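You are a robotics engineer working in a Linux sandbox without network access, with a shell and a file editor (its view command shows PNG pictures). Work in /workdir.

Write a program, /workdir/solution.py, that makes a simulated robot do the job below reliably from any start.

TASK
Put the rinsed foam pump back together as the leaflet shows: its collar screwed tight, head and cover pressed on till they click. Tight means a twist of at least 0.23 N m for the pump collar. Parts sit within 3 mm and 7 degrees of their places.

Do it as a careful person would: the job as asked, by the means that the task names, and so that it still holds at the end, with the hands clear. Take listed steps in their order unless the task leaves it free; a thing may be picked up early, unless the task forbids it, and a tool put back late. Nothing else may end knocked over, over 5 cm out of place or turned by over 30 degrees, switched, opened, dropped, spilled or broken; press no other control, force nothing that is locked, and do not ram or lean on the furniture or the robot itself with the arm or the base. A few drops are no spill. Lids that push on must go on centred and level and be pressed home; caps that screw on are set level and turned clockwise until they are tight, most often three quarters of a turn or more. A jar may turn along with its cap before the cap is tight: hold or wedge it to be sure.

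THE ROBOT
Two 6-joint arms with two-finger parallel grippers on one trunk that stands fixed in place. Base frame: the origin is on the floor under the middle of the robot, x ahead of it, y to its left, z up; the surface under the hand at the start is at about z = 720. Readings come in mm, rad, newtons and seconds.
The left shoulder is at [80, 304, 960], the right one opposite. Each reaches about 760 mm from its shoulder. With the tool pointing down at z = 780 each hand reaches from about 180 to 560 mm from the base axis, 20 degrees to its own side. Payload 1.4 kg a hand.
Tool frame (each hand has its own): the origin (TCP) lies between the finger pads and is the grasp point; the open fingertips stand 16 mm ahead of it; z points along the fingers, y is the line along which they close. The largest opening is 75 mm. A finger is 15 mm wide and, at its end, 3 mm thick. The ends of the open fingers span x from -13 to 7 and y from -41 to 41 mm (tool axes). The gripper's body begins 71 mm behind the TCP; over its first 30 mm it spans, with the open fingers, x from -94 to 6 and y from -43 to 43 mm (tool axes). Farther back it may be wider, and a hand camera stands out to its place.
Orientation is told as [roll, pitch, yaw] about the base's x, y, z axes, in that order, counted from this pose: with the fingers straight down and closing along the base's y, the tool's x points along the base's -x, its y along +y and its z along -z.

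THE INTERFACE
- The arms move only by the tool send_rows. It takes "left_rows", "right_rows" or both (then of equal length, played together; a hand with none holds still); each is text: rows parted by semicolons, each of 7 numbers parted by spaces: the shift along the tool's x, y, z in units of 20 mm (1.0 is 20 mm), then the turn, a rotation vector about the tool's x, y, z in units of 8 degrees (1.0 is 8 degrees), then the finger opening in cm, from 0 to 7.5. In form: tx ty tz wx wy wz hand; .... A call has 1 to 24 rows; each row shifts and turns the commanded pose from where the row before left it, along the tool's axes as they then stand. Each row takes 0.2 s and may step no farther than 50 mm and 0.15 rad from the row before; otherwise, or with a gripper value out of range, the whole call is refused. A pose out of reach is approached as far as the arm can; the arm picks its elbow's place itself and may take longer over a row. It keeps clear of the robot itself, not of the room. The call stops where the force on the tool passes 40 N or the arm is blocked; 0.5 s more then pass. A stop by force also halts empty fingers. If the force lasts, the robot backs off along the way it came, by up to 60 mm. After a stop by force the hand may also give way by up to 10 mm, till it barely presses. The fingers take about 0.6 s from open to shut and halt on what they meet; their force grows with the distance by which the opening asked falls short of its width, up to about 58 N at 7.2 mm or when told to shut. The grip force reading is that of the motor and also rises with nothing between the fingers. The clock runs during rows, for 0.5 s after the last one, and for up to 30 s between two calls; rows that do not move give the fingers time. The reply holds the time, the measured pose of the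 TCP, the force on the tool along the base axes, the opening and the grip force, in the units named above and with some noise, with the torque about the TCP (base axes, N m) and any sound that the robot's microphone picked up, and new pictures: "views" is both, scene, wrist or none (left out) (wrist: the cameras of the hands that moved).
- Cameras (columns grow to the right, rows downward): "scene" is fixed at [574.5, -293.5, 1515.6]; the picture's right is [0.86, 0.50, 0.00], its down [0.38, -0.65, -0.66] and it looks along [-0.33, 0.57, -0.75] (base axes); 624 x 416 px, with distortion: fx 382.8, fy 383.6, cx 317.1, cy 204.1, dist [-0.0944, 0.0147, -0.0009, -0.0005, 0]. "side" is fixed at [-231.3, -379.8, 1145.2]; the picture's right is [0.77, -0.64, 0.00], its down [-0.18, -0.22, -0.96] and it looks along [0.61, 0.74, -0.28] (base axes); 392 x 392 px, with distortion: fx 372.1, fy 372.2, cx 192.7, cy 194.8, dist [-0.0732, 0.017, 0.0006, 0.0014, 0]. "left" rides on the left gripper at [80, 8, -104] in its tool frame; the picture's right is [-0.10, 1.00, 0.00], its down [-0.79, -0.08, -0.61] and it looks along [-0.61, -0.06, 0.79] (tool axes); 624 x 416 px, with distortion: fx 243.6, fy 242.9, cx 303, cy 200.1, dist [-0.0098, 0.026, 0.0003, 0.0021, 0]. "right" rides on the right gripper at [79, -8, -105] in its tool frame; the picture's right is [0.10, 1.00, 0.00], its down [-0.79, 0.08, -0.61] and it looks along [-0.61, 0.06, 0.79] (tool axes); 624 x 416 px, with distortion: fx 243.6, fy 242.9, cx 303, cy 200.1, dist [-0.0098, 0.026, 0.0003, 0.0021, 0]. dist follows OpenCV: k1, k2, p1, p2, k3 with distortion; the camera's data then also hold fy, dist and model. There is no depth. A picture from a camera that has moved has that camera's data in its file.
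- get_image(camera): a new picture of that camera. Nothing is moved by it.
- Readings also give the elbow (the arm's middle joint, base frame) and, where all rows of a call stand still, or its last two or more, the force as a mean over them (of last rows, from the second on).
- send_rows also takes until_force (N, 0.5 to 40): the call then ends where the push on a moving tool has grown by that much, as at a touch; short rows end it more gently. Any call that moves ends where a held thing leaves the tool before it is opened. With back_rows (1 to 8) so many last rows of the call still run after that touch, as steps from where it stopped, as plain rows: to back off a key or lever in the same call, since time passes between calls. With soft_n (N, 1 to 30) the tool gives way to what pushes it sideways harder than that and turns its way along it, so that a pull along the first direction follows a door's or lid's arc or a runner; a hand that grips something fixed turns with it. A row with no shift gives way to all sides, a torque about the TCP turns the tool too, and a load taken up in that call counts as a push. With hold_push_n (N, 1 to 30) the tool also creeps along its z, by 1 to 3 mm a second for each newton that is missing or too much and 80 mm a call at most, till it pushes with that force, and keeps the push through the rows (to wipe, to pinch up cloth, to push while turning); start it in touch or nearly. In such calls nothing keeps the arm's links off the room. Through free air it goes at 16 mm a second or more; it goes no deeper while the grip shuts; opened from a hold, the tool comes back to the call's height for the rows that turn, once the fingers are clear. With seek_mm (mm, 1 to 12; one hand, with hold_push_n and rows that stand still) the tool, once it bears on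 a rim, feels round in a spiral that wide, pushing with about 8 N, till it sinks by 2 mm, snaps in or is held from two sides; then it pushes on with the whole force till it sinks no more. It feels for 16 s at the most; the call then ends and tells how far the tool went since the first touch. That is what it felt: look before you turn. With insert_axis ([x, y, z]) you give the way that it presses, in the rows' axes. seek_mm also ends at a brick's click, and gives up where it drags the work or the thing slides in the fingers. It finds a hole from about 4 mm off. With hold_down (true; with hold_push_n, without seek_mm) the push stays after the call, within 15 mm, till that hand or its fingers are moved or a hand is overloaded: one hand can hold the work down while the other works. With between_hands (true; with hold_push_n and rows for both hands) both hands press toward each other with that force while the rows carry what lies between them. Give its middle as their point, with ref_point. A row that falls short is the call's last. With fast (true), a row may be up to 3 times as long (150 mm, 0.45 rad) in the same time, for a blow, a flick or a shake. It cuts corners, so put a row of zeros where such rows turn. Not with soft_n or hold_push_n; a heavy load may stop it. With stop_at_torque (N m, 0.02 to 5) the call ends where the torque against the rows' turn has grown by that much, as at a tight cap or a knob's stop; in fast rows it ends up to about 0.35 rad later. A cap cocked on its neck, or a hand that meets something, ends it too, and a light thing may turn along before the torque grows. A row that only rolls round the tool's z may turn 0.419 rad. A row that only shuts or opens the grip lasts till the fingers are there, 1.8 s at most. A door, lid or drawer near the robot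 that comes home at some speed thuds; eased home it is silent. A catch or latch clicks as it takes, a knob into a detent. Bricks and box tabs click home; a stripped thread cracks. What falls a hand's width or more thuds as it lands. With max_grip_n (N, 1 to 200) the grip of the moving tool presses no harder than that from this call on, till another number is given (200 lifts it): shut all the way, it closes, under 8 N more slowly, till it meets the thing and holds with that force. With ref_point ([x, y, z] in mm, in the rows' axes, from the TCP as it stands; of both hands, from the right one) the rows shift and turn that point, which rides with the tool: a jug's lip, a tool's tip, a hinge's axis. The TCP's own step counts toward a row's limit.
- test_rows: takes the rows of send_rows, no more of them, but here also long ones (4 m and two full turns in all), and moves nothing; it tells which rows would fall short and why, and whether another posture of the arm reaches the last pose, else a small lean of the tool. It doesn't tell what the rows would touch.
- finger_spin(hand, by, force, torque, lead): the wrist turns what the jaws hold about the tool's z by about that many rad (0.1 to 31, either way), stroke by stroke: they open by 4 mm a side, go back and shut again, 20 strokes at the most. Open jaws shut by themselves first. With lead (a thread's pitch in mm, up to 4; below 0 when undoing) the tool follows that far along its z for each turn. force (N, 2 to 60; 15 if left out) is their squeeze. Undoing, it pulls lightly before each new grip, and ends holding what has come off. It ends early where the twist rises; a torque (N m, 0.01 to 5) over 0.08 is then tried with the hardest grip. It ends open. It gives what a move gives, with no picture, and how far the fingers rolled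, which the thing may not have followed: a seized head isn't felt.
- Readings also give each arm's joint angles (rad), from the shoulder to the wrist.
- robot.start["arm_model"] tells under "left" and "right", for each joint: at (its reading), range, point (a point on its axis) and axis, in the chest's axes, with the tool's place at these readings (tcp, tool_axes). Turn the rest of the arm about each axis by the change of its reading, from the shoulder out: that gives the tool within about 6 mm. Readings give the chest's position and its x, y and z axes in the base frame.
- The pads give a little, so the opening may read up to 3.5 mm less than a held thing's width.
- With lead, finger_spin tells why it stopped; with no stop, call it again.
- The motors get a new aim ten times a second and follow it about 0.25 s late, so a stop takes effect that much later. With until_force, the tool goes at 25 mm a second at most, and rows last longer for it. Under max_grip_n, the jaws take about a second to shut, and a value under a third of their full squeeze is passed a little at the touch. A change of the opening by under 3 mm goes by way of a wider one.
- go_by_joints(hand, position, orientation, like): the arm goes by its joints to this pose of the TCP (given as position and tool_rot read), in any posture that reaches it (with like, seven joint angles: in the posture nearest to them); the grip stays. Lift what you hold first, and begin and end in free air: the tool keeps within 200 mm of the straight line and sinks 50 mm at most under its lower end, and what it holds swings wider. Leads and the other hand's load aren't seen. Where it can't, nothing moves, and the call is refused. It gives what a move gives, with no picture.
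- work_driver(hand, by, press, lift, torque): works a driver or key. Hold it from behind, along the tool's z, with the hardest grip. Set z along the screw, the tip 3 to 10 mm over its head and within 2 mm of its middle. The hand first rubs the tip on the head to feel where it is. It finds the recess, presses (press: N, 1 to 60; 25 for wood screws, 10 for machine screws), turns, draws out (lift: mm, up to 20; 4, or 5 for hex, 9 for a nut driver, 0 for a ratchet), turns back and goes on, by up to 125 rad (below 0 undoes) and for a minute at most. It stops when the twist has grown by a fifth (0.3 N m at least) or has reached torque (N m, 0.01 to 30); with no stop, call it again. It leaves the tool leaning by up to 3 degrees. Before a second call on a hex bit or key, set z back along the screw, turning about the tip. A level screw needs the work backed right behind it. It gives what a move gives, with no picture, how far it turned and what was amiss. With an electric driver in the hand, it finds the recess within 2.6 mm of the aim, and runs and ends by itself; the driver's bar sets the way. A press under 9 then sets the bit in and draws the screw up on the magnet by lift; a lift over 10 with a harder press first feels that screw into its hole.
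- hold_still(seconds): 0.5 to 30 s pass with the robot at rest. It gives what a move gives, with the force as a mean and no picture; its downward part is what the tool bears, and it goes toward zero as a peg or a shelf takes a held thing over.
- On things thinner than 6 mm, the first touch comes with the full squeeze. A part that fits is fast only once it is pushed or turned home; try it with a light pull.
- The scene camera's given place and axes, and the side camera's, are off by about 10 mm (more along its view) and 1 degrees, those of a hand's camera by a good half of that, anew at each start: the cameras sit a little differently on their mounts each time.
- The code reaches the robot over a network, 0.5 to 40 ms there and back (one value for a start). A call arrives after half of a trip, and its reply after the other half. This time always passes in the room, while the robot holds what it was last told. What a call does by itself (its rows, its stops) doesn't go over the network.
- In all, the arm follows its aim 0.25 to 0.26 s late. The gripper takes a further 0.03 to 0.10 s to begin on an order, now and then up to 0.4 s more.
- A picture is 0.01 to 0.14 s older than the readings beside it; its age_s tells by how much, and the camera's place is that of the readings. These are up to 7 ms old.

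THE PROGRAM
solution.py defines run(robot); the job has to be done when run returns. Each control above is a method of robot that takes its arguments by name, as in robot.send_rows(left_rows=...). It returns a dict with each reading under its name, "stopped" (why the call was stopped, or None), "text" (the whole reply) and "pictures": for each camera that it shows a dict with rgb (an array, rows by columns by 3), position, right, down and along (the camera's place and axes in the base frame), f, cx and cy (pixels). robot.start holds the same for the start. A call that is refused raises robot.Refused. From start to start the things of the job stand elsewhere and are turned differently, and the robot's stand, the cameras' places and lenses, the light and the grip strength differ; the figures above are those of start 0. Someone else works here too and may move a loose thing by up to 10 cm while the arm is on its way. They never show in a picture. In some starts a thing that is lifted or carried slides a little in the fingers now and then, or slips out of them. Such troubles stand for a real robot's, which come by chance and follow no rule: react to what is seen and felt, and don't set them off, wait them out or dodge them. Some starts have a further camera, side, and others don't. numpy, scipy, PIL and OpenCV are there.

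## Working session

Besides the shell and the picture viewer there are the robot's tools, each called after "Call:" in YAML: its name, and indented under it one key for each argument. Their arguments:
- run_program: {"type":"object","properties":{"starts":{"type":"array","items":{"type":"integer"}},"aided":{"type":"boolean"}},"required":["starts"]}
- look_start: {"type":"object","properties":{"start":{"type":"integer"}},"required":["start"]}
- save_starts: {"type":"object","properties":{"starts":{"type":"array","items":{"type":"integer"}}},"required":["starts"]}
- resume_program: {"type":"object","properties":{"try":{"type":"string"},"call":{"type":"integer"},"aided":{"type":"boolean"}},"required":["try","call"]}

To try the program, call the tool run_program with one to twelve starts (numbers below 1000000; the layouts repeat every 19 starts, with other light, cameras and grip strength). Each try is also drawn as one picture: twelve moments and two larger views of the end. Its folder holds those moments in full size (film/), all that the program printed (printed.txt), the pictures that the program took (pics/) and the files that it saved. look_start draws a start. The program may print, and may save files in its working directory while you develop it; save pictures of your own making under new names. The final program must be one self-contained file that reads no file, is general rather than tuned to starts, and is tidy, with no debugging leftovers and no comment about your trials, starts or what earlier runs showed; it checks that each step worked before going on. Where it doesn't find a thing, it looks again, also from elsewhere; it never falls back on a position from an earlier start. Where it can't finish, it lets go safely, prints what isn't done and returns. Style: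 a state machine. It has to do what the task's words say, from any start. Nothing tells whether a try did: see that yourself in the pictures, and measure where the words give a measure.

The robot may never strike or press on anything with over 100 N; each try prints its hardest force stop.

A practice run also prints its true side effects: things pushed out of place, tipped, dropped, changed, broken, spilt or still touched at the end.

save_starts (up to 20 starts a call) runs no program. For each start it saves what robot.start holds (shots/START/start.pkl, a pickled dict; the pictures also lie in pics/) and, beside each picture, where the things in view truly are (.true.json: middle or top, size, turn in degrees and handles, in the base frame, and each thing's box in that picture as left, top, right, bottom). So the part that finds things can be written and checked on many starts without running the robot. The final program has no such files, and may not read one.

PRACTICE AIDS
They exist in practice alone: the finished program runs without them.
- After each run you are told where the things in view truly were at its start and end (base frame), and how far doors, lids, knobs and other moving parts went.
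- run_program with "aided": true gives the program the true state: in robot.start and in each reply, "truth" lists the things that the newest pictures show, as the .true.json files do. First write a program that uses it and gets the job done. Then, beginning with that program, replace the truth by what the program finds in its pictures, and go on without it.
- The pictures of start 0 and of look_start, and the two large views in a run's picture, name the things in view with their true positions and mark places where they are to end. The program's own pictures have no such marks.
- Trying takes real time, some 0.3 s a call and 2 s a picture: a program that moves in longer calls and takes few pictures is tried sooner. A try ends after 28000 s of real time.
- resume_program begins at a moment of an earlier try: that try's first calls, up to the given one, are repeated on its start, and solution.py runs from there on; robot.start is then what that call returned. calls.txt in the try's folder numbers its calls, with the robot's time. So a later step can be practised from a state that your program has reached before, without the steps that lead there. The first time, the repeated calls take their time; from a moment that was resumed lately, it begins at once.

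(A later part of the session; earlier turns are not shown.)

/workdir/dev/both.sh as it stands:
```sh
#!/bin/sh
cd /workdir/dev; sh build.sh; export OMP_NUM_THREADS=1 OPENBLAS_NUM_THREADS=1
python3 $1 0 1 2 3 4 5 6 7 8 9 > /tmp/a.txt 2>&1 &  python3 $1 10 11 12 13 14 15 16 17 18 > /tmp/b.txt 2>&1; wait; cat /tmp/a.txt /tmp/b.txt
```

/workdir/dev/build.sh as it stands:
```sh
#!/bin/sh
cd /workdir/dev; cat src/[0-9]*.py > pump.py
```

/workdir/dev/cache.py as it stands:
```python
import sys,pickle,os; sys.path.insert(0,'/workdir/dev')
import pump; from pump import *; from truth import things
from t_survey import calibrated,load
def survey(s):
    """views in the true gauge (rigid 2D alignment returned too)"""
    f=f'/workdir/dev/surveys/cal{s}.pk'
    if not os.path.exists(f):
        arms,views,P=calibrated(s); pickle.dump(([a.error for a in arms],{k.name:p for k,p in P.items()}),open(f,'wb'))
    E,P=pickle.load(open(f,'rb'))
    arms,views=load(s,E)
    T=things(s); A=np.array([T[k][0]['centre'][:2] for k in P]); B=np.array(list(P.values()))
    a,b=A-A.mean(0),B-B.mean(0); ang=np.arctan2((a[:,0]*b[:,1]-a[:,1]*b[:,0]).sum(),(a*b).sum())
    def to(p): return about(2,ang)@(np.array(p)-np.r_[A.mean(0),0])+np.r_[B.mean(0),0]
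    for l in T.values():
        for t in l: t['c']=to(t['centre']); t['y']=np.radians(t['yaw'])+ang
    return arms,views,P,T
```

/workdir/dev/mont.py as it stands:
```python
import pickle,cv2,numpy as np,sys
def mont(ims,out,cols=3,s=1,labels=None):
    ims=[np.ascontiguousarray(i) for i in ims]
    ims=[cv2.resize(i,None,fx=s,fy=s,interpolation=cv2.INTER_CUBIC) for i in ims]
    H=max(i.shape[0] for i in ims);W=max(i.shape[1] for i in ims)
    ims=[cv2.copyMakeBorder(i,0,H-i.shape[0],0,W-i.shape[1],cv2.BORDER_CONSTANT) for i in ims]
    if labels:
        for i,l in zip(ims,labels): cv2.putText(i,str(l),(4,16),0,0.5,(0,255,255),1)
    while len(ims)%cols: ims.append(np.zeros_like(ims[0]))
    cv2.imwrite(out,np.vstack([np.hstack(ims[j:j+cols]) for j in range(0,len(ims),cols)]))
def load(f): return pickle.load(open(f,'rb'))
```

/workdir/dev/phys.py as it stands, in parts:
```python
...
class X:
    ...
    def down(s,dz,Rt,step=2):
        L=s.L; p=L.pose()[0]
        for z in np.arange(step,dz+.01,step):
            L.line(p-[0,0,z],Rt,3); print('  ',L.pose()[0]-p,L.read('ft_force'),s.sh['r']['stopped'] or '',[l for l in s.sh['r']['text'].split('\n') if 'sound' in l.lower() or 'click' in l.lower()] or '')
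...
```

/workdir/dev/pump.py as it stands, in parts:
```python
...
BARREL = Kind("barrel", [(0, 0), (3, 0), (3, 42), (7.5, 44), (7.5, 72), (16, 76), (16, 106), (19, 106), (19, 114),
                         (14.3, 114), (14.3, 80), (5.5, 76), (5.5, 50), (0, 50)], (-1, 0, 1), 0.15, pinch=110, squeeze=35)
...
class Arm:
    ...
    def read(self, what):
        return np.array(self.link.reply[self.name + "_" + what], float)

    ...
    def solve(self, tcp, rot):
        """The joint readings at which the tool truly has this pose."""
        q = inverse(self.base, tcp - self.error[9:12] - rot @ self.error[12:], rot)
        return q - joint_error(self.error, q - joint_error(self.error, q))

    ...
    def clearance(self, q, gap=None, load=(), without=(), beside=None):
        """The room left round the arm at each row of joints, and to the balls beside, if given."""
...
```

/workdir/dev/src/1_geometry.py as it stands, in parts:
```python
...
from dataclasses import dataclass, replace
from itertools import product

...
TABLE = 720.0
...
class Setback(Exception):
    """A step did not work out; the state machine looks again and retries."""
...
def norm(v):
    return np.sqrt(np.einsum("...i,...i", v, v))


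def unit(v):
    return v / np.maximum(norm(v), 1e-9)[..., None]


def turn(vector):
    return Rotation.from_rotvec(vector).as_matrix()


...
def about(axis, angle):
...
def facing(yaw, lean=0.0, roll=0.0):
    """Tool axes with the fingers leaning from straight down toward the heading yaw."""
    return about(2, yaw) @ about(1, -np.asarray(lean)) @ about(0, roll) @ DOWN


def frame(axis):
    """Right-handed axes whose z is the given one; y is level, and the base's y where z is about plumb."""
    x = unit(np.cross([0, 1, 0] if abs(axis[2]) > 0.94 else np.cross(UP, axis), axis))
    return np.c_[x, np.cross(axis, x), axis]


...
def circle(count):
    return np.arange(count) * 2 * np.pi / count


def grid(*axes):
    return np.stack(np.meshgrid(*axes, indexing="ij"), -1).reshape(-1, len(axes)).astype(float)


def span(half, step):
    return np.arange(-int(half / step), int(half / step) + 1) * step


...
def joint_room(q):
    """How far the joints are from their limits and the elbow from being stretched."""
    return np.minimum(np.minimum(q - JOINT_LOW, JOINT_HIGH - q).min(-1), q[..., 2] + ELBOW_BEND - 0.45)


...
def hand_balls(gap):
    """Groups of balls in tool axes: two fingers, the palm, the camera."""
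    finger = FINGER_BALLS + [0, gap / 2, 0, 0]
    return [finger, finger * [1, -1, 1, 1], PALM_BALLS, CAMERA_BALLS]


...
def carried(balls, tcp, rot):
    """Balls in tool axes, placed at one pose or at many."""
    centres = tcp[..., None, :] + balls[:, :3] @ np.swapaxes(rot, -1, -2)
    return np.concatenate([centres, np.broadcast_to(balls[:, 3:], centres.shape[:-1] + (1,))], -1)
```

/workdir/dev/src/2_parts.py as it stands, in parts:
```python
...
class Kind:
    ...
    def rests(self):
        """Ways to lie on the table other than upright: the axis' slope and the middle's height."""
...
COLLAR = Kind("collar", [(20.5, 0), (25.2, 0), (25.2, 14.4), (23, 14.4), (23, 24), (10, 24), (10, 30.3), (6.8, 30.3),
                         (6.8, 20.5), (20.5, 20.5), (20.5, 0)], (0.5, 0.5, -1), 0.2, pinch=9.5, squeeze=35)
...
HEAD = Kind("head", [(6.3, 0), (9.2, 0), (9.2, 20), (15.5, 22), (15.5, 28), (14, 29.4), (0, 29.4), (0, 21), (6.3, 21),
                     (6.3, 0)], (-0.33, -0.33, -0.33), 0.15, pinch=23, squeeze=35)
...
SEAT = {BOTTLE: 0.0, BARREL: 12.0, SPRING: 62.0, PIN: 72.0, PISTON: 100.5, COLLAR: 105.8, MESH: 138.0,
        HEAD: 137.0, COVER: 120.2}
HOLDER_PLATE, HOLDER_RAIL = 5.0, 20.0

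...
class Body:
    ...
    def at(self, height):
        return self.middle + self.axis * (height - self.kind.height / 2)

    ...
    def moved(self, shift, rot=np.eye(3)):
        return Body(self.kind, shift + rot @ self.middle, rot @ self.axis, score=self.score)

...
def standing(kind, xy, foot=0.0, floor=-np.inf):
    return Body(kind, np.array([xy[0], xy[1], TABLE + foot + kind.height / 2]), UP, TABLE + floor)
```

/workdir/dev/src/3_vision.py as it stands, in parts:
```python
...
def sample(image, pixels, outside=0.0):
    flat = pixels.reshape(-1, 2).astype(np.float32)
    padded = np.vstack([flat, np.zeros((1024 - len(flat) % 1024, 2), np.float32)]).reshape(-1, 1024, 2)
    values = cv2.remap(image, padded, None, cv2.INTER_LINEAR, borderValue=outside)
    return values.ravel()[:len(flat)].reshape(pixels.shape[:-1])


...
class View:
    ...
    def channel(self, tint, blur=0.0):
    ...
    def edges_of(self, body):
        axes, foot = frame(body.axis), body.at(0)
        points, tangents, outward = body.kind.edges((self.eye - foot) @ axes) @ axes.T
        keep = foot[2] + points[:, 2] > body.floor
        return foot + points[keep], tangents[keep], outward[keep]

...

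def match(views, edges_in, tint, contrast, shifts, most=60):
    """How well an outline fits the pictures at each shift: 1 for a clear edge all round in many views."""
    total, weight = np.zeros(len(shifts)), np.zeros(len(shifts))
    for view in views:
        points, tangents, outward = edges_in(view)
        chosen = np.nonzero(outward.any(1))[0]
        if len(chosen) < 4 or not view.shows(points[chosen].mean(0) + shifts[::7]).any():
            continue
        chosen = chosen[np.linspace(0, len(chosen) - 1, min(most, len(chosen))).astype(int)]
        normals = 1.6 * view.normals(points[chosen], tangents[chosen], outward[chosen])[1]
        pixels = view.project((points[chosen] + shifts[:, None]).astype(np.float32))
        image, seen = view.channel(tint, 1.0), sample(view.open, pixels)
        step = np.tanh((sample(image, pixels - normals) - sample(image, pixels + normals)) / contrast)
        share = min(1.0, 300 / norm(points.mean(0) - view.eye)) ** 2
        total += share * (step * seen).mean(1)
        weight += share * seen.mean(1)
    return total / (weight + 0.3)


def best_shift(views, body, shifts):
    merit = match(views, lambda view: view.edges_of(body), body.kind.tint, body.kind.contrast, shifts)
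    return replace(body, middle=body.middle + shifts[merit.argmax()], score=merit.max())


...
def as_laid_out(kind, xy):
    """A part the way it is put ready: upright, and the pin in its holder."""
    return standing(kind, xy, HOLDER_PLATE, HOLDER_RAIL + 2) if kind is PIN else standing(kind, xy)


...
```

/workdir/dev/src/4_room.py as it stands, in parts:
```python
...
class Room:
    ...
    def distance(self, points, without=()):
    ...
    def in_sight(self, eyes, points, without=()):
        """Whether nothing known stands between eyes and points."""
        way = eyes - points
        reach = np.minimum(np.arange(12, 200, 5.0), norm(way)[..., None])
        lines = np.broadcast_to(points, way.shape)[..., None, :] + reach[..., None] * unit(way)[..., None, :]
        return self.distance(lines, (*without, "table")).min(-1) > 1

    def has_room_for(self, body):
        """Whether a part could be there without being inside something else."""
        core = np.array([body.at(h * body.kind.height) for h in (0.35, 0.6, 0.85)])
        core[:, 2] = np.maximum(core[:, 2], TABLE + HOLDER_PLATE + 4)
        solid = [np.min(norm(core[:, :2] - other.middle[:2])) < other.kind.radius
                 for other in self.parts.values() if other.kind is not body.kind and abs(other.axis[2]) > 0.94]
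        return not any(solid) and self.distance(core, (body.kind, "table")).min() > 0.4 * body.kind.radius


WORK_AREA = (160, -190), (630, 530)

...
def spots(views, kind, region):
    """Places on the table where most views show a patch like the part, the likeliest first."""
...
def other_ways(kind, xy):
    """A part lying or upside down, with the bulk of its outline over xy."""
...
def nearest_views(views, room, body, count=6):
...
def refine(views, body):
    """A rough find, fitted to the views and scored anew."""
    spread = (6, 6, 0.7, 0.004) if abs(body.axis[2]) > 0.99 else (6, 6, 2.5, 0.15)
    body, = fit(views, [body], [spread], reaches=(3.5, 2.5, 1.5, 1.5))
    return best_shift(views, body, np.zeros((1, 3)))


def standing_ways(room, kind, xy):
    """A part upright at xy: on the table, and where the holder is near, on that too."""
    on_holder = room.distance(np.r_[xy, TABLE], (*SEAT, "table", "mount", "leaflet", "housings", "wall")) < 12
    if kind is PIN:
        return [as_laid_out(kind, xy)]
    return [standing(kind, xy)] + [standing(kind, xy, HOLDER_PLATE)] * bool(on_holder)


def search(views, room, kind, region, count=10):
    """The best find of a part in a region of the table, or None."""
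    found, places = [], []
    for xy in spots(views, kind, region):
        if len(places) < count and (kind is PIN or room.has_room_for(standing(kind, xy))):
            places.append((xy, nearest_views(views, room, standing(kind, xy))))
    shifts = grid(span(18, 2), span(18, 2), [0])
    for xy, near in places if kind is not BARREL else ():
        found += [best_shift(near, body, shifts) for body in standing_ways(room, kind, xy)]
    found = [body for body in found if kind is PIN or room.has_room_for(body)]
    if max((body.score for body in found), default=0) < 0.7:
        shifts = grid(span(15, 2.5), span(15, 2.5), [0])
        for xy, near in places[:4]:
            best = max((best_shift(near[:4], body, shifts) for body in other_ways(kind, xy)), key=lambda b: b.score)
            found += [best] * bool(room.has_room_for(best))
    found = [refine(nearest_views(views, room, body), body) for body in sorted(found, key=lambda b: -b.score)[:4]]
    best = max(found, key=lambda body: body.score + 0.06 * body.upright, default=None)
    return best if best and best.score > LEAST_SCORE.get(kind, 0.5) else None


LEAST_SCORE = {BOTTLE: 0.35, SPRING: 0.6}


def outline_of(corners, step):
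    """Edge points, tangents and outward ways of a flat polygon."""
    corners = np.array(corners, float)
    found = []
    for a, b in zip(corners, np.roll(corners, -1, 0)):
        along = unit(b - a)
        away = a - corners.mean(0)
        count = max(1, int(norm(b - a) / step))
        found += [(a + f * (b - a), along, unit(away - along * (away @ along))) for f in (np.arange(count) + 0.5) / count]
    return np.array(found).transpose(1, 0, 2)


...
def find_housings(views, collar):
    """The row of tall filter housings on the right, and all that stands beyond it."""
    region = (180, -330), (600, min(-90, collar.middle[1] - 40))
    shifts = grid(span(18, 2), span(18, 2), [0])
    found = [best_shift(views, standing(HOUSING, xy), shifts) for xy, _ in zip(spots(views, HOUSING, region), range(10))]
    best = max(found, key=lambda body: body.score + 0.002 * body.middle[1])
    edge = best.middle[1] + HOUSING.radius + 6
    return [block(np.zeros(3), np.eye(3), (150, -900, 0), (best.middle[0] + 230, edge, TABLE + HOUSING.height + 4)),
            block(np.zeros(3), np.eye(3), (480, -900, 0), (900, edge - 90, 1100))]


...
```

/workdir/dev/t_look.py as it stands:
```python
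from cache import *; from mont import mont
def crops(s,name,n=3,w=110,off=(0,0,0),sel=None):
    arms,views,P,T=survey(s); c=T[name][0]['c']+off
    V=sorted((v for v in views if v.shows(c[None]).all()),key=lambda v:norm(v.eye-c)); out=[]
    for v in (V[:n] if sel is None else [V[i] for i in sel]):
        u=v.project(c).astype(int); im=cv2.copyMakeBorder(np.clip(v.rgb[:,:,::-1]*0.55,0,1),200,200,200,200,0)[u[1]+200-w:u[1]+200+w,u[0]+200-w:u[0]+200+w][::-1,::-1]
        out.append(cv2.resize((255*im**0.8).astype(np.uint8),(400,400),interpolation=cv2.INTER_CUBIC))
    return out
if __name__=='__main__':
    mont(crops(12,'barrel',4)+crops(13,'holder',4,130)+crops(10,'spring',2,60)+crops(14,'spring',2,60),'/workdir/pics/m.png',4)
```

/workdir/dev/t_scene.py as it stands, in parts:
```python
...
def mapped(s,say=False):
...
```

```bash
cd /workdir/dev/src; python3 - <<'E'
s=open('3_vision.py').read()
s=s.replace('''def match(views, edges_in, tint, contrast, shifts, most=60):''','''def match(views, edges_in, tint, contrast, shifts, most=60, blur=1.0):''')
s=s.replace("normals = 1.6 * view.normals","normals = 1.6 * blur * view.normals").replace("view.channel(tint, 1.0), sample(view.open, pixels)","view.channel(tint, blur), sample(view.open, pixels)")
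s=s.replace('''def best_shift(views, body, shifts):
    merit = match(views, lambda view: view.edges_of(body), body.kind.tint, body.kind.contrast, shifts)''','''def best_shift(views, body, shifts, **options):
    merit = match(views, lambda view: view.edges_of(body), body.kind.tint, body.kind.contrast, shifts, **options)''')
open('3_vision.py','w').write(s)
s=open('4_room.py').read()
a=s.index("    def has_room_for"); b=s.index("WORK_AREA =")
s=s[:a]+'''    def is_free(self, point, kind):
        """Whether a point is outside all things but the given part, and not in or over an upright one."""
        point = np.r_[point[:2], max(point[2], TABLE + HOLDER_PLATE + 3)]
        inside = [norm(point[:2] - other.middle[:2]) < other.kind.radius + 2
                  for other in self.parts.values() if other.kind is not kind and abs(other.axis[2]) > 0.94]
        return not any(inside) and self.distance(point, (kind, "holder") if kind is PIN else (kind,)) > 0.5

    def has_room_for(self, body):
        return all(self.is_free(body.at(share * body.kind.height), body.kind) for share in (0.4, 0.6, 0.85))


'''+s[b:]
a=s.index("def standing_ways"); b=s.index("def outline_of")
s=s[:a]+'''def standing_ways(room, kind, xy):
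    """A part upright at xy: the way it is put ready and, close to the holder, on its plate."""
    by_holder = kind is not PIN and any(norm(np.maximum(np.abs((np.r_[xy, TABLE] - middle) @ axes) - half, 0)) < 12
                                        for middle, axes, half in room.blocks.get("holder", ()))
    return [as_laid_out(kind, xy)] + [standing(kind, xy, HOLDER_PLATE)] * by_holder


def scan(views, room, kind, region):
    """Rough places of a large upright part, the likeliest first."""
    (x0, y0), (x1, y1) = region
    found = []
    for xy in grid(np.arange(x0 + 35, x1 + 35, 70), np.arange(y0 + 35, y1 + 35, 70)):
        near = nearest_views(views, room, standing(kind, xy), 5)
        found.append(best_shift(near, standing(kind, xy), grid(span(36, 4), span(36, 4), [0]), most=30, blur=2.0))
    return [body.middle[:2] for body in sorted(found, key=lambda body: -body.score)]


def search(views, room, kind, region):
    """The best find of a part in a region of the table, or None."""
    def free(places, count):
        places = (xy for xy in places if room.is_free(np.r_[xy, TABLE + kind.radius], kind))
        return [(xy, nearest_views(views, room, standing(kind, xy))) for xy in islice(places, count)]

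    patches, found = free(spots(views, kind, region), 10), []
    shifts = grid(span(18, 2), span(18, 2), [0])
    for xy, near in [] if kind is BARREL else free(scan(views, room, kind, region), 5) if kind is BOTTLE else patches:
        found += filter(room.has_room_for, [best_shift(near, body, shifts) for body in standing_ways(room, kind, xy)])
    if max((body.score for body in found), default=0) < 0.7:
        shifts = grid(span(15, 2.5), span(15, 2.5), [0])
        for xy, near in patches[:4]:
            ways = filter(room.has_room_for, [best_shift(near[:4], body, shifts) for body in other_ways(kind, xy)])
            found += sorted(ways, key=lambda body: -body.score)[:2]
    found = [refine(nearest_views(views, room, body), body) for body in sorted(found, key=lambda b: -b.score)[:4]]
    best = max(found, key=lambda body: body.score + 0.06 * body.upright, default=None)
    return best if best and best.score > {BOTTLE: 0.35, SPRING: 0.6}.get(kind, 0.5) else None


'''+s[b:]
s=s.replace("for xy, _ in zip(spots(views, HOUSING, region), range(10))]","for xy in islice(spots(views, HOUSING, region), 10)]")
open('4_room.py','w').write(s)
s=open('1_geometry.py').read()
s=s.replace("from itertools import product","from itertools import islice, product")
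open('1_geometry.py','w').write(s)
E
cd ..; sh both.sh t_scene.py | cut -d'|' -f2-
```

```text
 bot 0.74 e3.7 a0 t5 | bar 0.84 e1.7 a0 t4 | hea 0.70 e4.1 a0 t4 | cov 0.85 e4.4 a0 t2 | spr 0.79 e1.2 a0 t2
 bot 0.81 e2.9 a0 t8 | bar 0.69 e1.8 a2 t4 | hea 0.74 e2.8 a0 t1 | cov 0.80 e1.1 a0 t1 | spr 0.85 e0.6 a0 t1
 bot 0.80 e3.5 a1 t5 | bar 0.85 e4.0 a2 t3 | hea 0.76 e2.5 a0 t1 | cov 0.62 e1.4 a0 t4 | spr 0.84 e1.0 a0 t1
 bot 0.77 e2.7 a0 t3 | bar 0.84 e1.8 a-1 t3 | hea 0.72 e1.8 a0 t1 | cov NONE t4 | spr 0.87 e2.0 a0 t1
 bot 0.64 e1.9 a1 t6 | bar 0.68 e0.6 a1 t3 | hea 0.71 e2.4 a0 t1 | cov 0.83 e2.0 a0 t2 | spr 0.85 e0.3 a0 t1
 bot 0.78 e3.5 a1 t7 | bar 0.69 e1.2 a-0 t3 | hea 0.72 e1.4 a0 t1 | cov 0.81 e0.8 a0 t2 | spr 0.85 e1.3 a0 t2
 bot 0.83 e3.2 a0 t4 | bar 0.75 e2.8 a0 t4 | hea 0.77 e4.7 a0 t1 | cov 0.81 e1.3 a0 t2 | spr 0.88 e1.5 a0 t2
 bot 0.45 e2.5 a0 t6 | bar 0.83 e0.7 a0 t3 | hea 0.71 e2.8 a0 t4 | cov 0.75 e1.1 a0 t1 | spr 0.87 e2.4 a0 t2
 bot 0.49 e0.5 a1 t6 | bar 0.81 e1.0 a2 t3 | hea 0.74 e2.7 a0 t1 | cov 0.70 e0.7 a0 t2 | spr 0.65 e1.5 a0 t4
 bot 0.74 e1.0 a0 t4 | bar 0.77 e1.4 a1 t3 | hea 0.73 e4.9 a0 t1 | cov 0.71 e2.0 a0 t5 | spr 0.81 e1.1 a0 t2
 bot 0.50 e3.7 a0 t10 | bar 0.83 e1.2 a0 t4 | hea 0.67 e4.3 a0 t4 | cov 0.78 e2.6 a0 t1 | spr 0.81 e3.0 a-9 t3
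 bot 0.59 e1.8 a0 t7 | bar 0.86 e1.7 a-0 t4 | hea 0.73 e2.4 a0 t1 | cov 0.88 e1.6 a0 t2 | spr 0.88 e1.8 a0 t2
 bot 0.81 e6.0 a0 t4 | bar 0.55 e8.8 a-1 t3 | hea 0.55 e3.2 a0 t3 | cov 0.79 e1.9 a0 t2 | spr 0.84 e3.1 a0 t2
 bot 0.67 e3.0 a1 t6 | bar 0.83 e2.7 a-1 t2 | hea 0.78 e3.3 a0 t1 | cov 0.80 e3.2 a0 t1 | spr 0.82 e1.0 a0 t1
 bot 0.65 e3.2 a1 t6 | bar 0.78 e2.6 a-1 t3 | hea 0.68 e3.4 a0 t4 | cov 0.65 e2.9 a0 t1 | spr NONE t3
 bot 0.42 e3.5 a0 t6 | bar 0.84 e2.2 a1 t4 | hea 0.73 e0.6 a0 t1 | cov 0.79 e2.5 a0 t2 | spr 0.89 e1.4 a0 t2
 bot 0.75 e1.5 a0 t4 | bar NONE t4 | hea 0.71 e3.1 a0 t3 | cov 0.66 e0.7 a0 t5 | spr 0.80 e2.1 a0 t1
 bot 0.73 e4.7 a1 t5 | bar 0.81 e1.9 a-0 t4 | hea 0.77 e2.6 a0 t1 | cov 0.78 e1.8 a0 t2 | spr 0.84 e1.9 a0 t1
 bot 0.85 e2.3 a0 t3 | bar 0.74 e3.0 a0 t3 | hea 0.72 e2.8 a0 t1 | cov 0.76 e0.9 a0 t1 | spr 0.86 e1.3 a0 t1
```

```bash
cd /workdir/dev; sed -i 's/spread = (6, 6, 0.7, 0.004) if/spread = (6, 6, 0.7, 0.0002) if/; s/free(scan(views, room, kind, region), 5) if kind is BOTTLE else patches:/free(scan(views, room, kind, region), 6) if kind.tint_is_grey else patches:/' src/4_room.py; sed -i 's/if kind.tint_is_grey else/if kind in (BOTTLE, COVER) else/' src/4_room.py; sh build.sh; python3 - <<'E'
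from t_scene import *
from mont import mont
from t_look import crops
for s in (16,12):
    arms,views,T=mapped(s); room=arms[0].room; print(T['barrel'][0]['c'])
    for xy in islice(spots(views,BARREL,WORK_AREA),8):
        ok=room.is_free(np.r_[xy,TABLE+19],BARREL); print(xy,ok)
        if ok and norm(xy-T['barrel'][0]['c'][:2])<60:
            near=nearest_views(views,room,standing(BARREL,xy))
            W=sorted([best_shift(near[:4],b,grid(span(15,2.5),span(15,2.5),[0])) for b in other_ways(BARREL,xy)],key=lambda b:-b.score)
            for b in W[:3]: r=refine(nearest_views(views,room,b),b); print('   ',b.middle,b.axis*10,round(b.score,2),room.has_room_for(b),r.middle,r.axis*10,r.score)
mont(crops(16,'barrel',4),'/workdir/pics/m.png',4,0.8)
print(BARREL.rests())
E
```

```text
[417.8 387.4 734. ]
[439. 434.] True
    [423.6 389.7 732.6] [2.6 9.5 1.7] 0.53 True [419.4 388.2 733.2] [3.5 9.3 1.1] 0.48256486189241204
    [416.3 392.7 732.6] [4.9 8.5 1.7] 0.44 True [419.4 388.6 733.1] [3.6 9.3 0.9] 0.37748267387940415
    [454.2 460.3 732.6] [-4.9 -8.5  1.7] 0.37 True [454.  462.2 730.5] [-4.7 -8.7  1.2] 0.33360235714664105
[427. 416.] True
    [424.1 389.2 732.6] [2.6 9.5 1.7] 0.53 True [419.4 388.3 733.2] [3.5 9.3 1. ] 0.479788741145505
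    [416.8 392.2 732.6] [4.9 8.5 1.7] 0.44 True [419.5 388.6 732.9] [3.6 9.3 0.9] 0.44014279747694873
    [452.2 457.3 732.6] [-4.9 -8.5  1.7] 0.37 True [452.7 459.4 734.4] [-4.8 -8.8  0.3] 0.31492433003791165
[388. -16.] True
[370. -58.] True
[385. -40.] True
[289. -19.] True
[445. 455.] True
[382.   5.] True
[412.1 265.5 740. ]
[406. 314.] True
    [418.9 274.7 732.6] [-2.6  9.5  1.7] 0.46 True [416.2 273.4 738.4] [-1.5  9.9  0.2] 0.54209898908488
    [411.  273.6 732.6] [0.  9.9 1.7] 0.36 True [414.4 273.2 738.3] [-1.   9.9  0.3] 0.5019137315737753
    [411.  349.4 732.6] [-0.  -9.9  1.7] 0.31 True [408.2 351.6 735.4] [ 0.8 -9.9  0.6] 0.2902462189295429
[412. 293.] True
    [417.4 273.7 732.6] [-2.6  9.5  1.7] 0.5 True [415.9 273.3 738.7] [-1.4  9.9  0.1] 0.5532717626160937
    [412.  272.6 732.6] [0.  9.9 1.7] 0.37 True [413.2 272.2 740.8] [-0.9 10.  -0.1] 0.5194047855730701
    [424.7 329.3 732.6] [-4.9 -8.5  1.7] 0.3 True [423.4 331.  733. ] [-4.5 -8.8  1.7] 0.2894072029765118
[418. 332.] True
[232.  26.] True
[244.   8.] True
[241.  83.] True
[259.  95.] True
[394. 332.] True
[(np.float64(3.141592653589793), np.float64(57.0)), (np.float64(1.4013832829052784), np.float64(12.567469721708326))]
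```

View /workdir/pics/m.png

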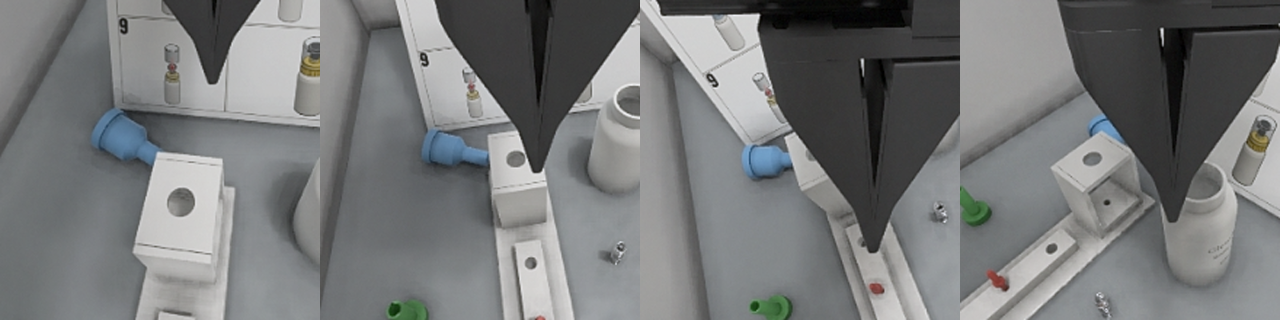

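```bash
cd /workdir/dev/src; python3 - <<'E'
s=open('3_vision.py').read()
s=s.replace('''        keep = foot[2] + points[:, 2] > body.floor
''','''        keep = (foot[2] + points[:, 2] > body.floor) & ~self.arm.room.behind_holder(self.eye, foot + points)
''')
open('3_vision.py','w').write(s)
s=open('4_room.py').read()
s=s.replace('''    def is_free(self''','''    def behind_holder(self, eye, points):
        hidden = np.zeros(len(points), bool)
        for middle, axes, half in self.blocks.get("holder", ())[2:]:
            start, way = (eye - middle) @ axes, (points - eye) @ axes + 1e-9
            near, far = (-np.sign(way) * half - start) / way, (np.sign(way) * half - start) / way
            hidden |= (near.max(1) < np.minimum(far.min(1), 1)) & (far.min(1) > 0)
        return hidden

    def is_free(self''')
open('4_room.py','w').write(s)
E
cat > 6_plans.py <<'E'
# ---------------------------------------------------------------- planning

PINCH_DEPTH = 10.0
APPROACH = 45.0
CAMERA_PITCH = 0.658
LEANS = np.array([0, 0.15, -0.15, 0.3, -0.3, 0.45, -0.45, 0.6])
STEEP_LEANS = np.outer([0.6, 0.75, 0.9, 1.05, 1.2, 1.4], [1, -1]).ravel()


def opening_for(kind):
    return min(kind.width + (26 if kind in (HEAD, BARREL) else 18), 75)


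def ease(arm, tcps, rots, gap, load=(), without=(), beside=None):
    """How freely an arm can take each series of poses (last axis): up to 2, and -inf where it cannot."""
    q = arm.solve(tcps, np.broadcast_to(rots, tcps.shape + (3,)))
    merit = np.minimum(joint_room(q).min(-1), 0.45) / 0.45
    able = merit > 0.12
    if able.any():
        flat = q[able].reshape(-1, 6)
        free = arm.clearance(flat, gap, load, (*without, "table"), beside).reshape(-1, q.shape[-2]).min(1)
        balls = arm.balls(flat, gap)
        high = (balls[..., 2] - balls[..., 3] - TABLE).reshape(len(free), -1).min(1)
        merit[able] += np.where((free > 0) & (high > 0), np.sqrt(np.clip(free, 0, 20) / 20), -np.inf)
    return np.where(able, merit, -np.inf)


def pinch_point(body, rot):
    """The TCP for holding a part with these tool axes, raised where the fingertips would touch the table."""
    tcp = body.at(body.kind.pinch) - PINCH_DEPTH * rot[..., 2]
    tips = carried(np.vstack(hand_balls(opening_for(body.kind))[:2]), tcp, rot)
    return tcp + UP * np.maximum(TABLE + 1.2 - (tips[..., 2] - tips[..., 3]).min(-1), 0)[..., None]


def way_out(room, body):
    """The sideways shift, mostly none, after which a part can be lifted straight up."""
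    sideways = [np.zeros(3)] + [length * unit(way * [1, 1, 0]) + 3 * UP for length in (30, 55, 80)
                                for way in (body.axis, *about(2, circle(12))[:, :, 0])]
    balls = body.balls()[:, :3]
    now = room.distance(balls, (body.kind, "table")).min()
    for shift in sideways:
        steps = np.vstack([np.linspace(0.2, 1, 5)[:, None] * shift, shift + np.arange(6, 100, 6)[:, None] * UP])
        if room.distance(balls + steps[:, None], (body.kind, "table")).min() > min(now, 2) - 1.5 * shift.any() - 0.01:
            return shift
    return sideways[0]


@dataclass
class Grip:
    arm: Arm
    body: Body
    rot: np.ndarray
    lean: float
    merit: float

    def load(self):
        return self.body.moved(-self.rot.T @ pinch_point(self.body, self.rot), self.rot.T)


def grips(arm, body, nozzle=None):
    """The best grip on a part for each lean of the fingers against its axis."""
    kind = body.kind
    heading, lean = grid(circle(36), LEANS if body.upright else np.r_[STEEP_LEANS, np.pi - LEANS]).T
    rot = frame(body.axis) @ facing(heading, lean)
    keep = (np.abs(rot[:, 2, 1]) < 0.2) & (rot[:, 2, 2] < -0.3)
    if nozzle is not None:
        keep &= np.abs(rot[:, :, 1] @ nozzle) < 0.6
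    rot, lean = rot[keep], lean[keep]
    tcp = pinch_point(body, rot)
    shut = carried(np.vstack(hand_balls(kind.width + 1.5)), tcp, rot)
    out = way_out(arm.room, body)
    offsets = np.stack([0 * tcp, -APPROACH / 2 * rot[:, :, 2], -APPROACH * rot[:, :, 2], 0 * tcp + out,
                        0 * tcp + out + 50 * UP], 1)
    merit = ease(arm, tcp[:, None] + offsets, rot[:, None], opening_for(kind), without=(kind,))
    merit -= 2 * np.abs(rot[:, 2, 1]) + 0.5 * (1 + rot[:, 2, 2])
    merit[(body.distance(shut[..., :3]) - shut[..., 3]).min(1) < 0] = -np.inf
    best = [np.nonzero(lean == value)[0][merit[lean == value].argmax()] for value in np.unique(lean)]
    return [Grip(arm, body, rot[k], lean[k], merit[k]) for k in best if merit[k] > -np.inf]


def placings(arm, load, goal, rise):
    """Merits, TCPs and tool axes for bringing a held part down to goal from rise above it.

    Where the opened fingers would meet what is below, the poses end that much higher.
    """
    rot = turn(circle(36)[:, None] * goal.axis) @ frame(goal.axis) @ frame(load.axis).T
    tcp = goal.middle - rot @ load.middle
    gap, without = load.kind.width + 8, (load.kind,)
    fingers = carried(np.vstack(hand_balls(gap)[:2]), tcp[0], rot[0])
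    if goal.upright:
        lifts = np.arange(0, 60, 0.5)
        free = (arm.room.distance(fingers[:, :3] + lifts[:, None, None] * UP, without) - fingers[:, 3]).min(1)
        tcp = tcp + UP * (lifts[free < 1.5].max(initial=-0.5) + 0.5) * (goal.at(0)[2] > TABLE + 10)
    offsets = np.array([4, 25, max(rise - tcp[0, 2] + (goal.middle - rot[0] @ load.middle)[2], 50)])[:, None] * UP
    return ease(arm, tcp[:, None] + offsets, rot[:, None], gap, without=without), tcp, rot


def best_grip(arms, bodies, goals, rise, nozzle=None):
    """The best grip that leads to one of the goals (pairs of merit and Body), and that goal."""
    best = -np.inf, None, None
    for arm, body in product(arms, bodies):
        for grip in grips(arm, body, nozzle):
            merit = grip.merit - 1.5 * abs(np.sin(grip.lean)) * body.upright - 0.5 * (arm.side < 0)
            for worth, goal in goals:
                if merit + worth + 2 > best[0]:
                    total = merit + worth + placings(arm, grip.load(), goal, rise)[0].max()
                    best = max(best, (total, grip, goal), key=lambda option: option[0])
    return best[1:]


def free_spots(room, kind, near, count=3):
    """Merits and places where a part would stand well clear of other things and close to near."""
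    xy = grid(np.arange(280, 440, 10), np.arange(-40, 260, 10))
    merit = spot_merit(room, kind, near, xy)
    found = []
    for _ in range(count):
        found.append((merit.max(), xy[merit.argmax()]))
        merit[norm(xy - found[-1][1]) < 50] = -np.inf
    return found


def spot_merit(room, kind, near, xy):
    points = np.c_[xy, np.full(len(xy), TABLE + 15)]
    free = room.distance(points, (kind, "table")) - kind.radius
    return np.minimum(free, 55) / 30 - 3 * (free < 12) - (norm(xy - near) / 110) ** 2


def viewpoints(arm, target, rises, distances, without=()):
    """Merits, TCPs, tool axes and sight lines of poses from which the camera sees target beside the fingers."""
    heading, rise, distance, below, aside = grid(circle(24), rises, distances, (0.15, 0.4), (-0.5, 0, 0.5)).T
    sight = np.c_[np.cos(rise) * np.cos(heading), np.cos(rise) * np.sin(heading), -np.sin(rise)]
    eye = target - distance[:, None] * sight
    rot = facing(heading + aside, np.pi / 2 - rise + below - CAMERA_PITCH)
    tcp = eye - rot @ arm.eye
    merit = ease(arm, (tcp - 0 * UP)[:, None], rot[:, None], 75.0) - distance / 120 - 0.2 * np.abs(aside)
    keep = merit > -np.inf
    keep[keep] = arm.clearance(arm.solve(tcp[keep], rot[keep]), 75.0) > 12
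    keep[keep] = arm.room.in_sight(eye[keep], target, without)
    return merit[keep], tcp[keep], rot[keep], sight[keep]


def plan_insertion(arm, goal, rise, mouth):
    """The inserting hand's last pose, and a pose for the other hand that watches from the side."""
    merits, tcps, rots = placings(arm, arm.load[0], goal, rise)
    view_merits, view_tcps, view_rots, sights = viewpoints(arm.other, mouth, (0.2, 0.4), (150, 180, 215), SEAT)
    view_joints = arm.other.solve(view_tcps, view_rots)
    top = goal.middle[2] + rise - (rots[0] @ arm.load[0].middle)[2]
    best = -np.inf, None, None
    for k in np.argsort(-merits)[:16:2]:
        if merits[k] == -np.inf or not len(sights):
            break
        path = np.linspace(tcps[k], np.r_[tcps[k, :2], max(top, tcps[k, 2] + 50)], 3)
        beside = arm.balls(arm.solve(path, np.array([rots[k]] * 3)), arm.gap + 12, arm.load).reshape(-1, 4)
        own_sight = unit((mouth - tcps[k] - rots[k] @ arm.eye) * [1, 1, 0])
        across = np.abs(np.cross(own_sight, unit(sights * [1, 1, 0]))[:, 2])
        merit = merits[k] + view_merits + 3 * np.minimum(across, 0.92)
        chosen = np.argsort(-merit)[:60]
        free = arm.other.clearance(view_joints[chosen], 75.0, without=(*SEAT, "table"), beside=beside)
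        merit = np.where(free > 14, merit[chosen] + np.minimum(free, 35) / 25, -np.inf)
        if merit.max() > best[0]:
            v = chosen[merit.argmax()]
            best = merit.max(), (tcps[k], rots[k]), (view_tcps[v], view_rots[v])
    if best[1] is None:
        raise Setback(f"the {goal.kind.name} cannot be brought to the pump in this grip")
    return best[1:]


def collar_poses(xy, yaws, lift=0.0):
    rot = facing(yaws)
    return np.r_[xy[:2], TABLE + SEAT[COLLAR] + 3 + COLLAR.pinch + lift] - PINCH_DEPTH * rot[..., 2], rot


def stroke_range(arm, xy):
    """The widest run of yaws through which a hand can turn the collar, from the highest down."""
    yaws = np.arctan2(*(xy - arm.base[:2])[::-1]) - span(2.4, 0.07)
    tcp, rot = collar_poses(xy, yaws)
    able = ease(arm, tcp[:, None] + np.array([0 * UP, 45 * UP]), rot[:, None], 75.0, without=SEAT) > 0.9
    runs = np.split(np.arange(len(yaws)), np.nonzero(np.diff(able))[0] + 1)
    return yaws[max(runs, key=lambda run: able[run].sum())] if able.any() else yaws[:0]


HOLD_HEIGHT, HOLD_APPROACH, HOLD_TURN = 45.0, 60.0, 0.7


def plan_hold(turner, xy):
    """Lift, the turning hand's first yaw, and the tool axes with which the other hand holds the lifted bottle."""
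    holder, best = turner.other, (-np.inf, None)
    heading, lean = grid(circle(36), (1.3, 1.4, 1.5)).T
    rots = facing(heading, lean)
    for lift in (60, 90, 120, 150, 180):
        tcps = np.r_[xy, TABLE + lift + HOLD_HEIGHT] - np.array([4, HOLD_APPROACH])[:, None] * rots[:, None, :, 2]
        merits = ease(holder, tcps, rots[:, None], 75.0, without=SEAT[:0] if False else PUMP_BELOW_MESH) - lift / 150
        for k, offset in product(np.argsort(-merits)[:6], (-0.6, -0.3, 0, 0.3, 0.6)):
            yaws = heading[k] + offset + np.array([HOLD_TURN, 0, -HOLD_TURN]) / 2
            tcp, rot = collar_poses(xy, yaws, lift)
            beside = holder.balls(holder.solve(tcps[k, 0], rots[k]), 75.0)
            free = turner.clearance(turner.solve(tcp, rot), 62.0, without=PUMP_BELOW_MESH, beside=beside).min()
            merit = merits[k] + ease(turner, tcp[None], rot[None], 62.0, without=PUMP_BELOW_MESH)[0] + min(free, 40) / 20
            if free > 10 and merit > best[0]:
                best = merit, (lift, yaws[0], rots[k])
    return best


E
sed -i 's/without=SEAT\[:0\] if False else PUMP_BELOW_MESH/without=PUMP_BELOW_MESH/; s/(tcp - 0 \* UP)\[:, None\]/tcp[:, None]/' 6_plans.py
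sed -i 's/^HOLDER_PLATE, HOLDER_RAIL = 5.0, 20.0/PUMP_BELOW_MESH = tuple(SEAT)[:6]\nHOLDER_PLATE, HOLDER_RAIL = 5.0, 20.0/' 2_parts.py
cd ..; sh both.sh t_scene.py | cut -d'|' -f2- | awk '{print NR-1,$0}' | sed 's/ t[0-9]*//g'
```

```text
0  bot 0.75 e3.7 a0 | bar 0.84 e1.7 a0 | hea 0.70 e4.1 a0 | cov 0.85 e4.4 a0 | spr 0.79 e1.2 a0
1  bot 0.81 e2.9 a0 | bar 0.69 e1.8 a2 | hea 0.74 e2.8 a0 | cov 0.80 e1.1 a0 | spr 0.85 e0.6 a0
2  bot 0.80 e3.8 a0 | bar 0.85 e4.0 a2 | hea 0.76 e2.5 a0 | cov 0.63 e1.5 a0 | spr 0.84 e1.0 a0
3  bot 0.77 e2.7 a0 | bar 0.84 e1.8 a-1 | hea 0.72 e1.8 a0 | cov 0.80 e1.5 a0 | spr 0.87 e2.0 a0
4  bot 0.60 e1.7 a0 | bar 0.69 e0.6 a1 | hea 0.71 e2.4 a0 | cov 0.83 e2.0 a0 | spr 0.85 e0.3 a0
5  bot 0.74 e3.3 a0 | bar 0.69 e1.2 a-0 | hea 0.72 e1.4 a0 | cov 0.82 e0.9 a0 | spr 0.88 e1.3 a0
6  bot 0.83 e3.2 a0 | bar 0.79 e2.8 a0 | hea 0.77 e4.7 a0 | cov 0.81 e1.3 a0 | spr 0.88 e1.5 a0
7  bot 0.45 e2.4 a0 | bar 0.83 e0.7 a0 | hea 0.71 e2.8 a0 | cov 0.76 e1.1 a0 | spr 0.87 e2.3 a0
8  bot 0.48 e0.5 a0 | bar 0.81 e1.0 a2 | hea 0.74 e2.7 a0 | cov 0.70 e0.7 a0 | spr 0.66 e1.5 a0
9  bot 0.73 e1.0 a0 | bar 0.77 e1.4 a1 | hea 0.73 e4.9 a0 | cov 0.71 e2.0 a0 | spr 0.81 e1.1 a0
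10  bot 0.50 e3.7 a0 | bar 0.83 e1.2 a0 | hea 0.67 e4.3 a0 | cov 0.78 e2.6 a0 | spr 0.81 e3.0 a-9
11  bot 0.60 e1.8 a0 | bar 0.86 e1.7 a-0 | hea 0.73 e2.4 a0 | cov 0.88 e1.6 a0 | spr 0.88 e1.8 a0
12  bot 0.81 e6.1 a0 | bar 0.73 e8.8 a-2 | hea 0.55 e3.2 a0 | cov 0.79 e2.0 a0 | spr 0.84 e3.1 a0
13  bot 0.60 e3.1 a0 | bar 0.83 e2.7 a-1 | hea 0.78 e3.3 a0 | cov 0.80 e3.1 a0 | spr 0.82 e1.0 a0
14  bot 0.65 e3.4 a0 | bar 0.78 e2.6 a-1 | hea 0.68 e3.4 a0 | cov 0.65 e2.9 a0 | spr 0.76 e19.2 a92
15  bot 0.42 e3.3 a0 | bar 0.84 e2.2 a1 | hea 0.72 e0.6 a0 | cov 0.79 e2.6 a0 | spr 0.89 e1.4 a0
16  bot 0.75 e1.6 a0 | bar 0.74 e1.9 a-0 | hea 0.71 e3.1 a0 | cov 0.66 e0.7 a0 | spr 0.80 e2.1 a0
17  bot 0.60 e3.7 a0 | bar 0.81 e1.9 a-0 | hea 0.77 e2.6 a0 | cov 0.78 e1.8 a0 | spr 0.84 e1.9 a0
18  bot 0.85 e2.5 a0 | bar 0.78 e2.9 a0 | hea 0.72 e2.8 a0 | cov 0.76 e0.9 a0 | spr 0.86 e1.2 a0
```

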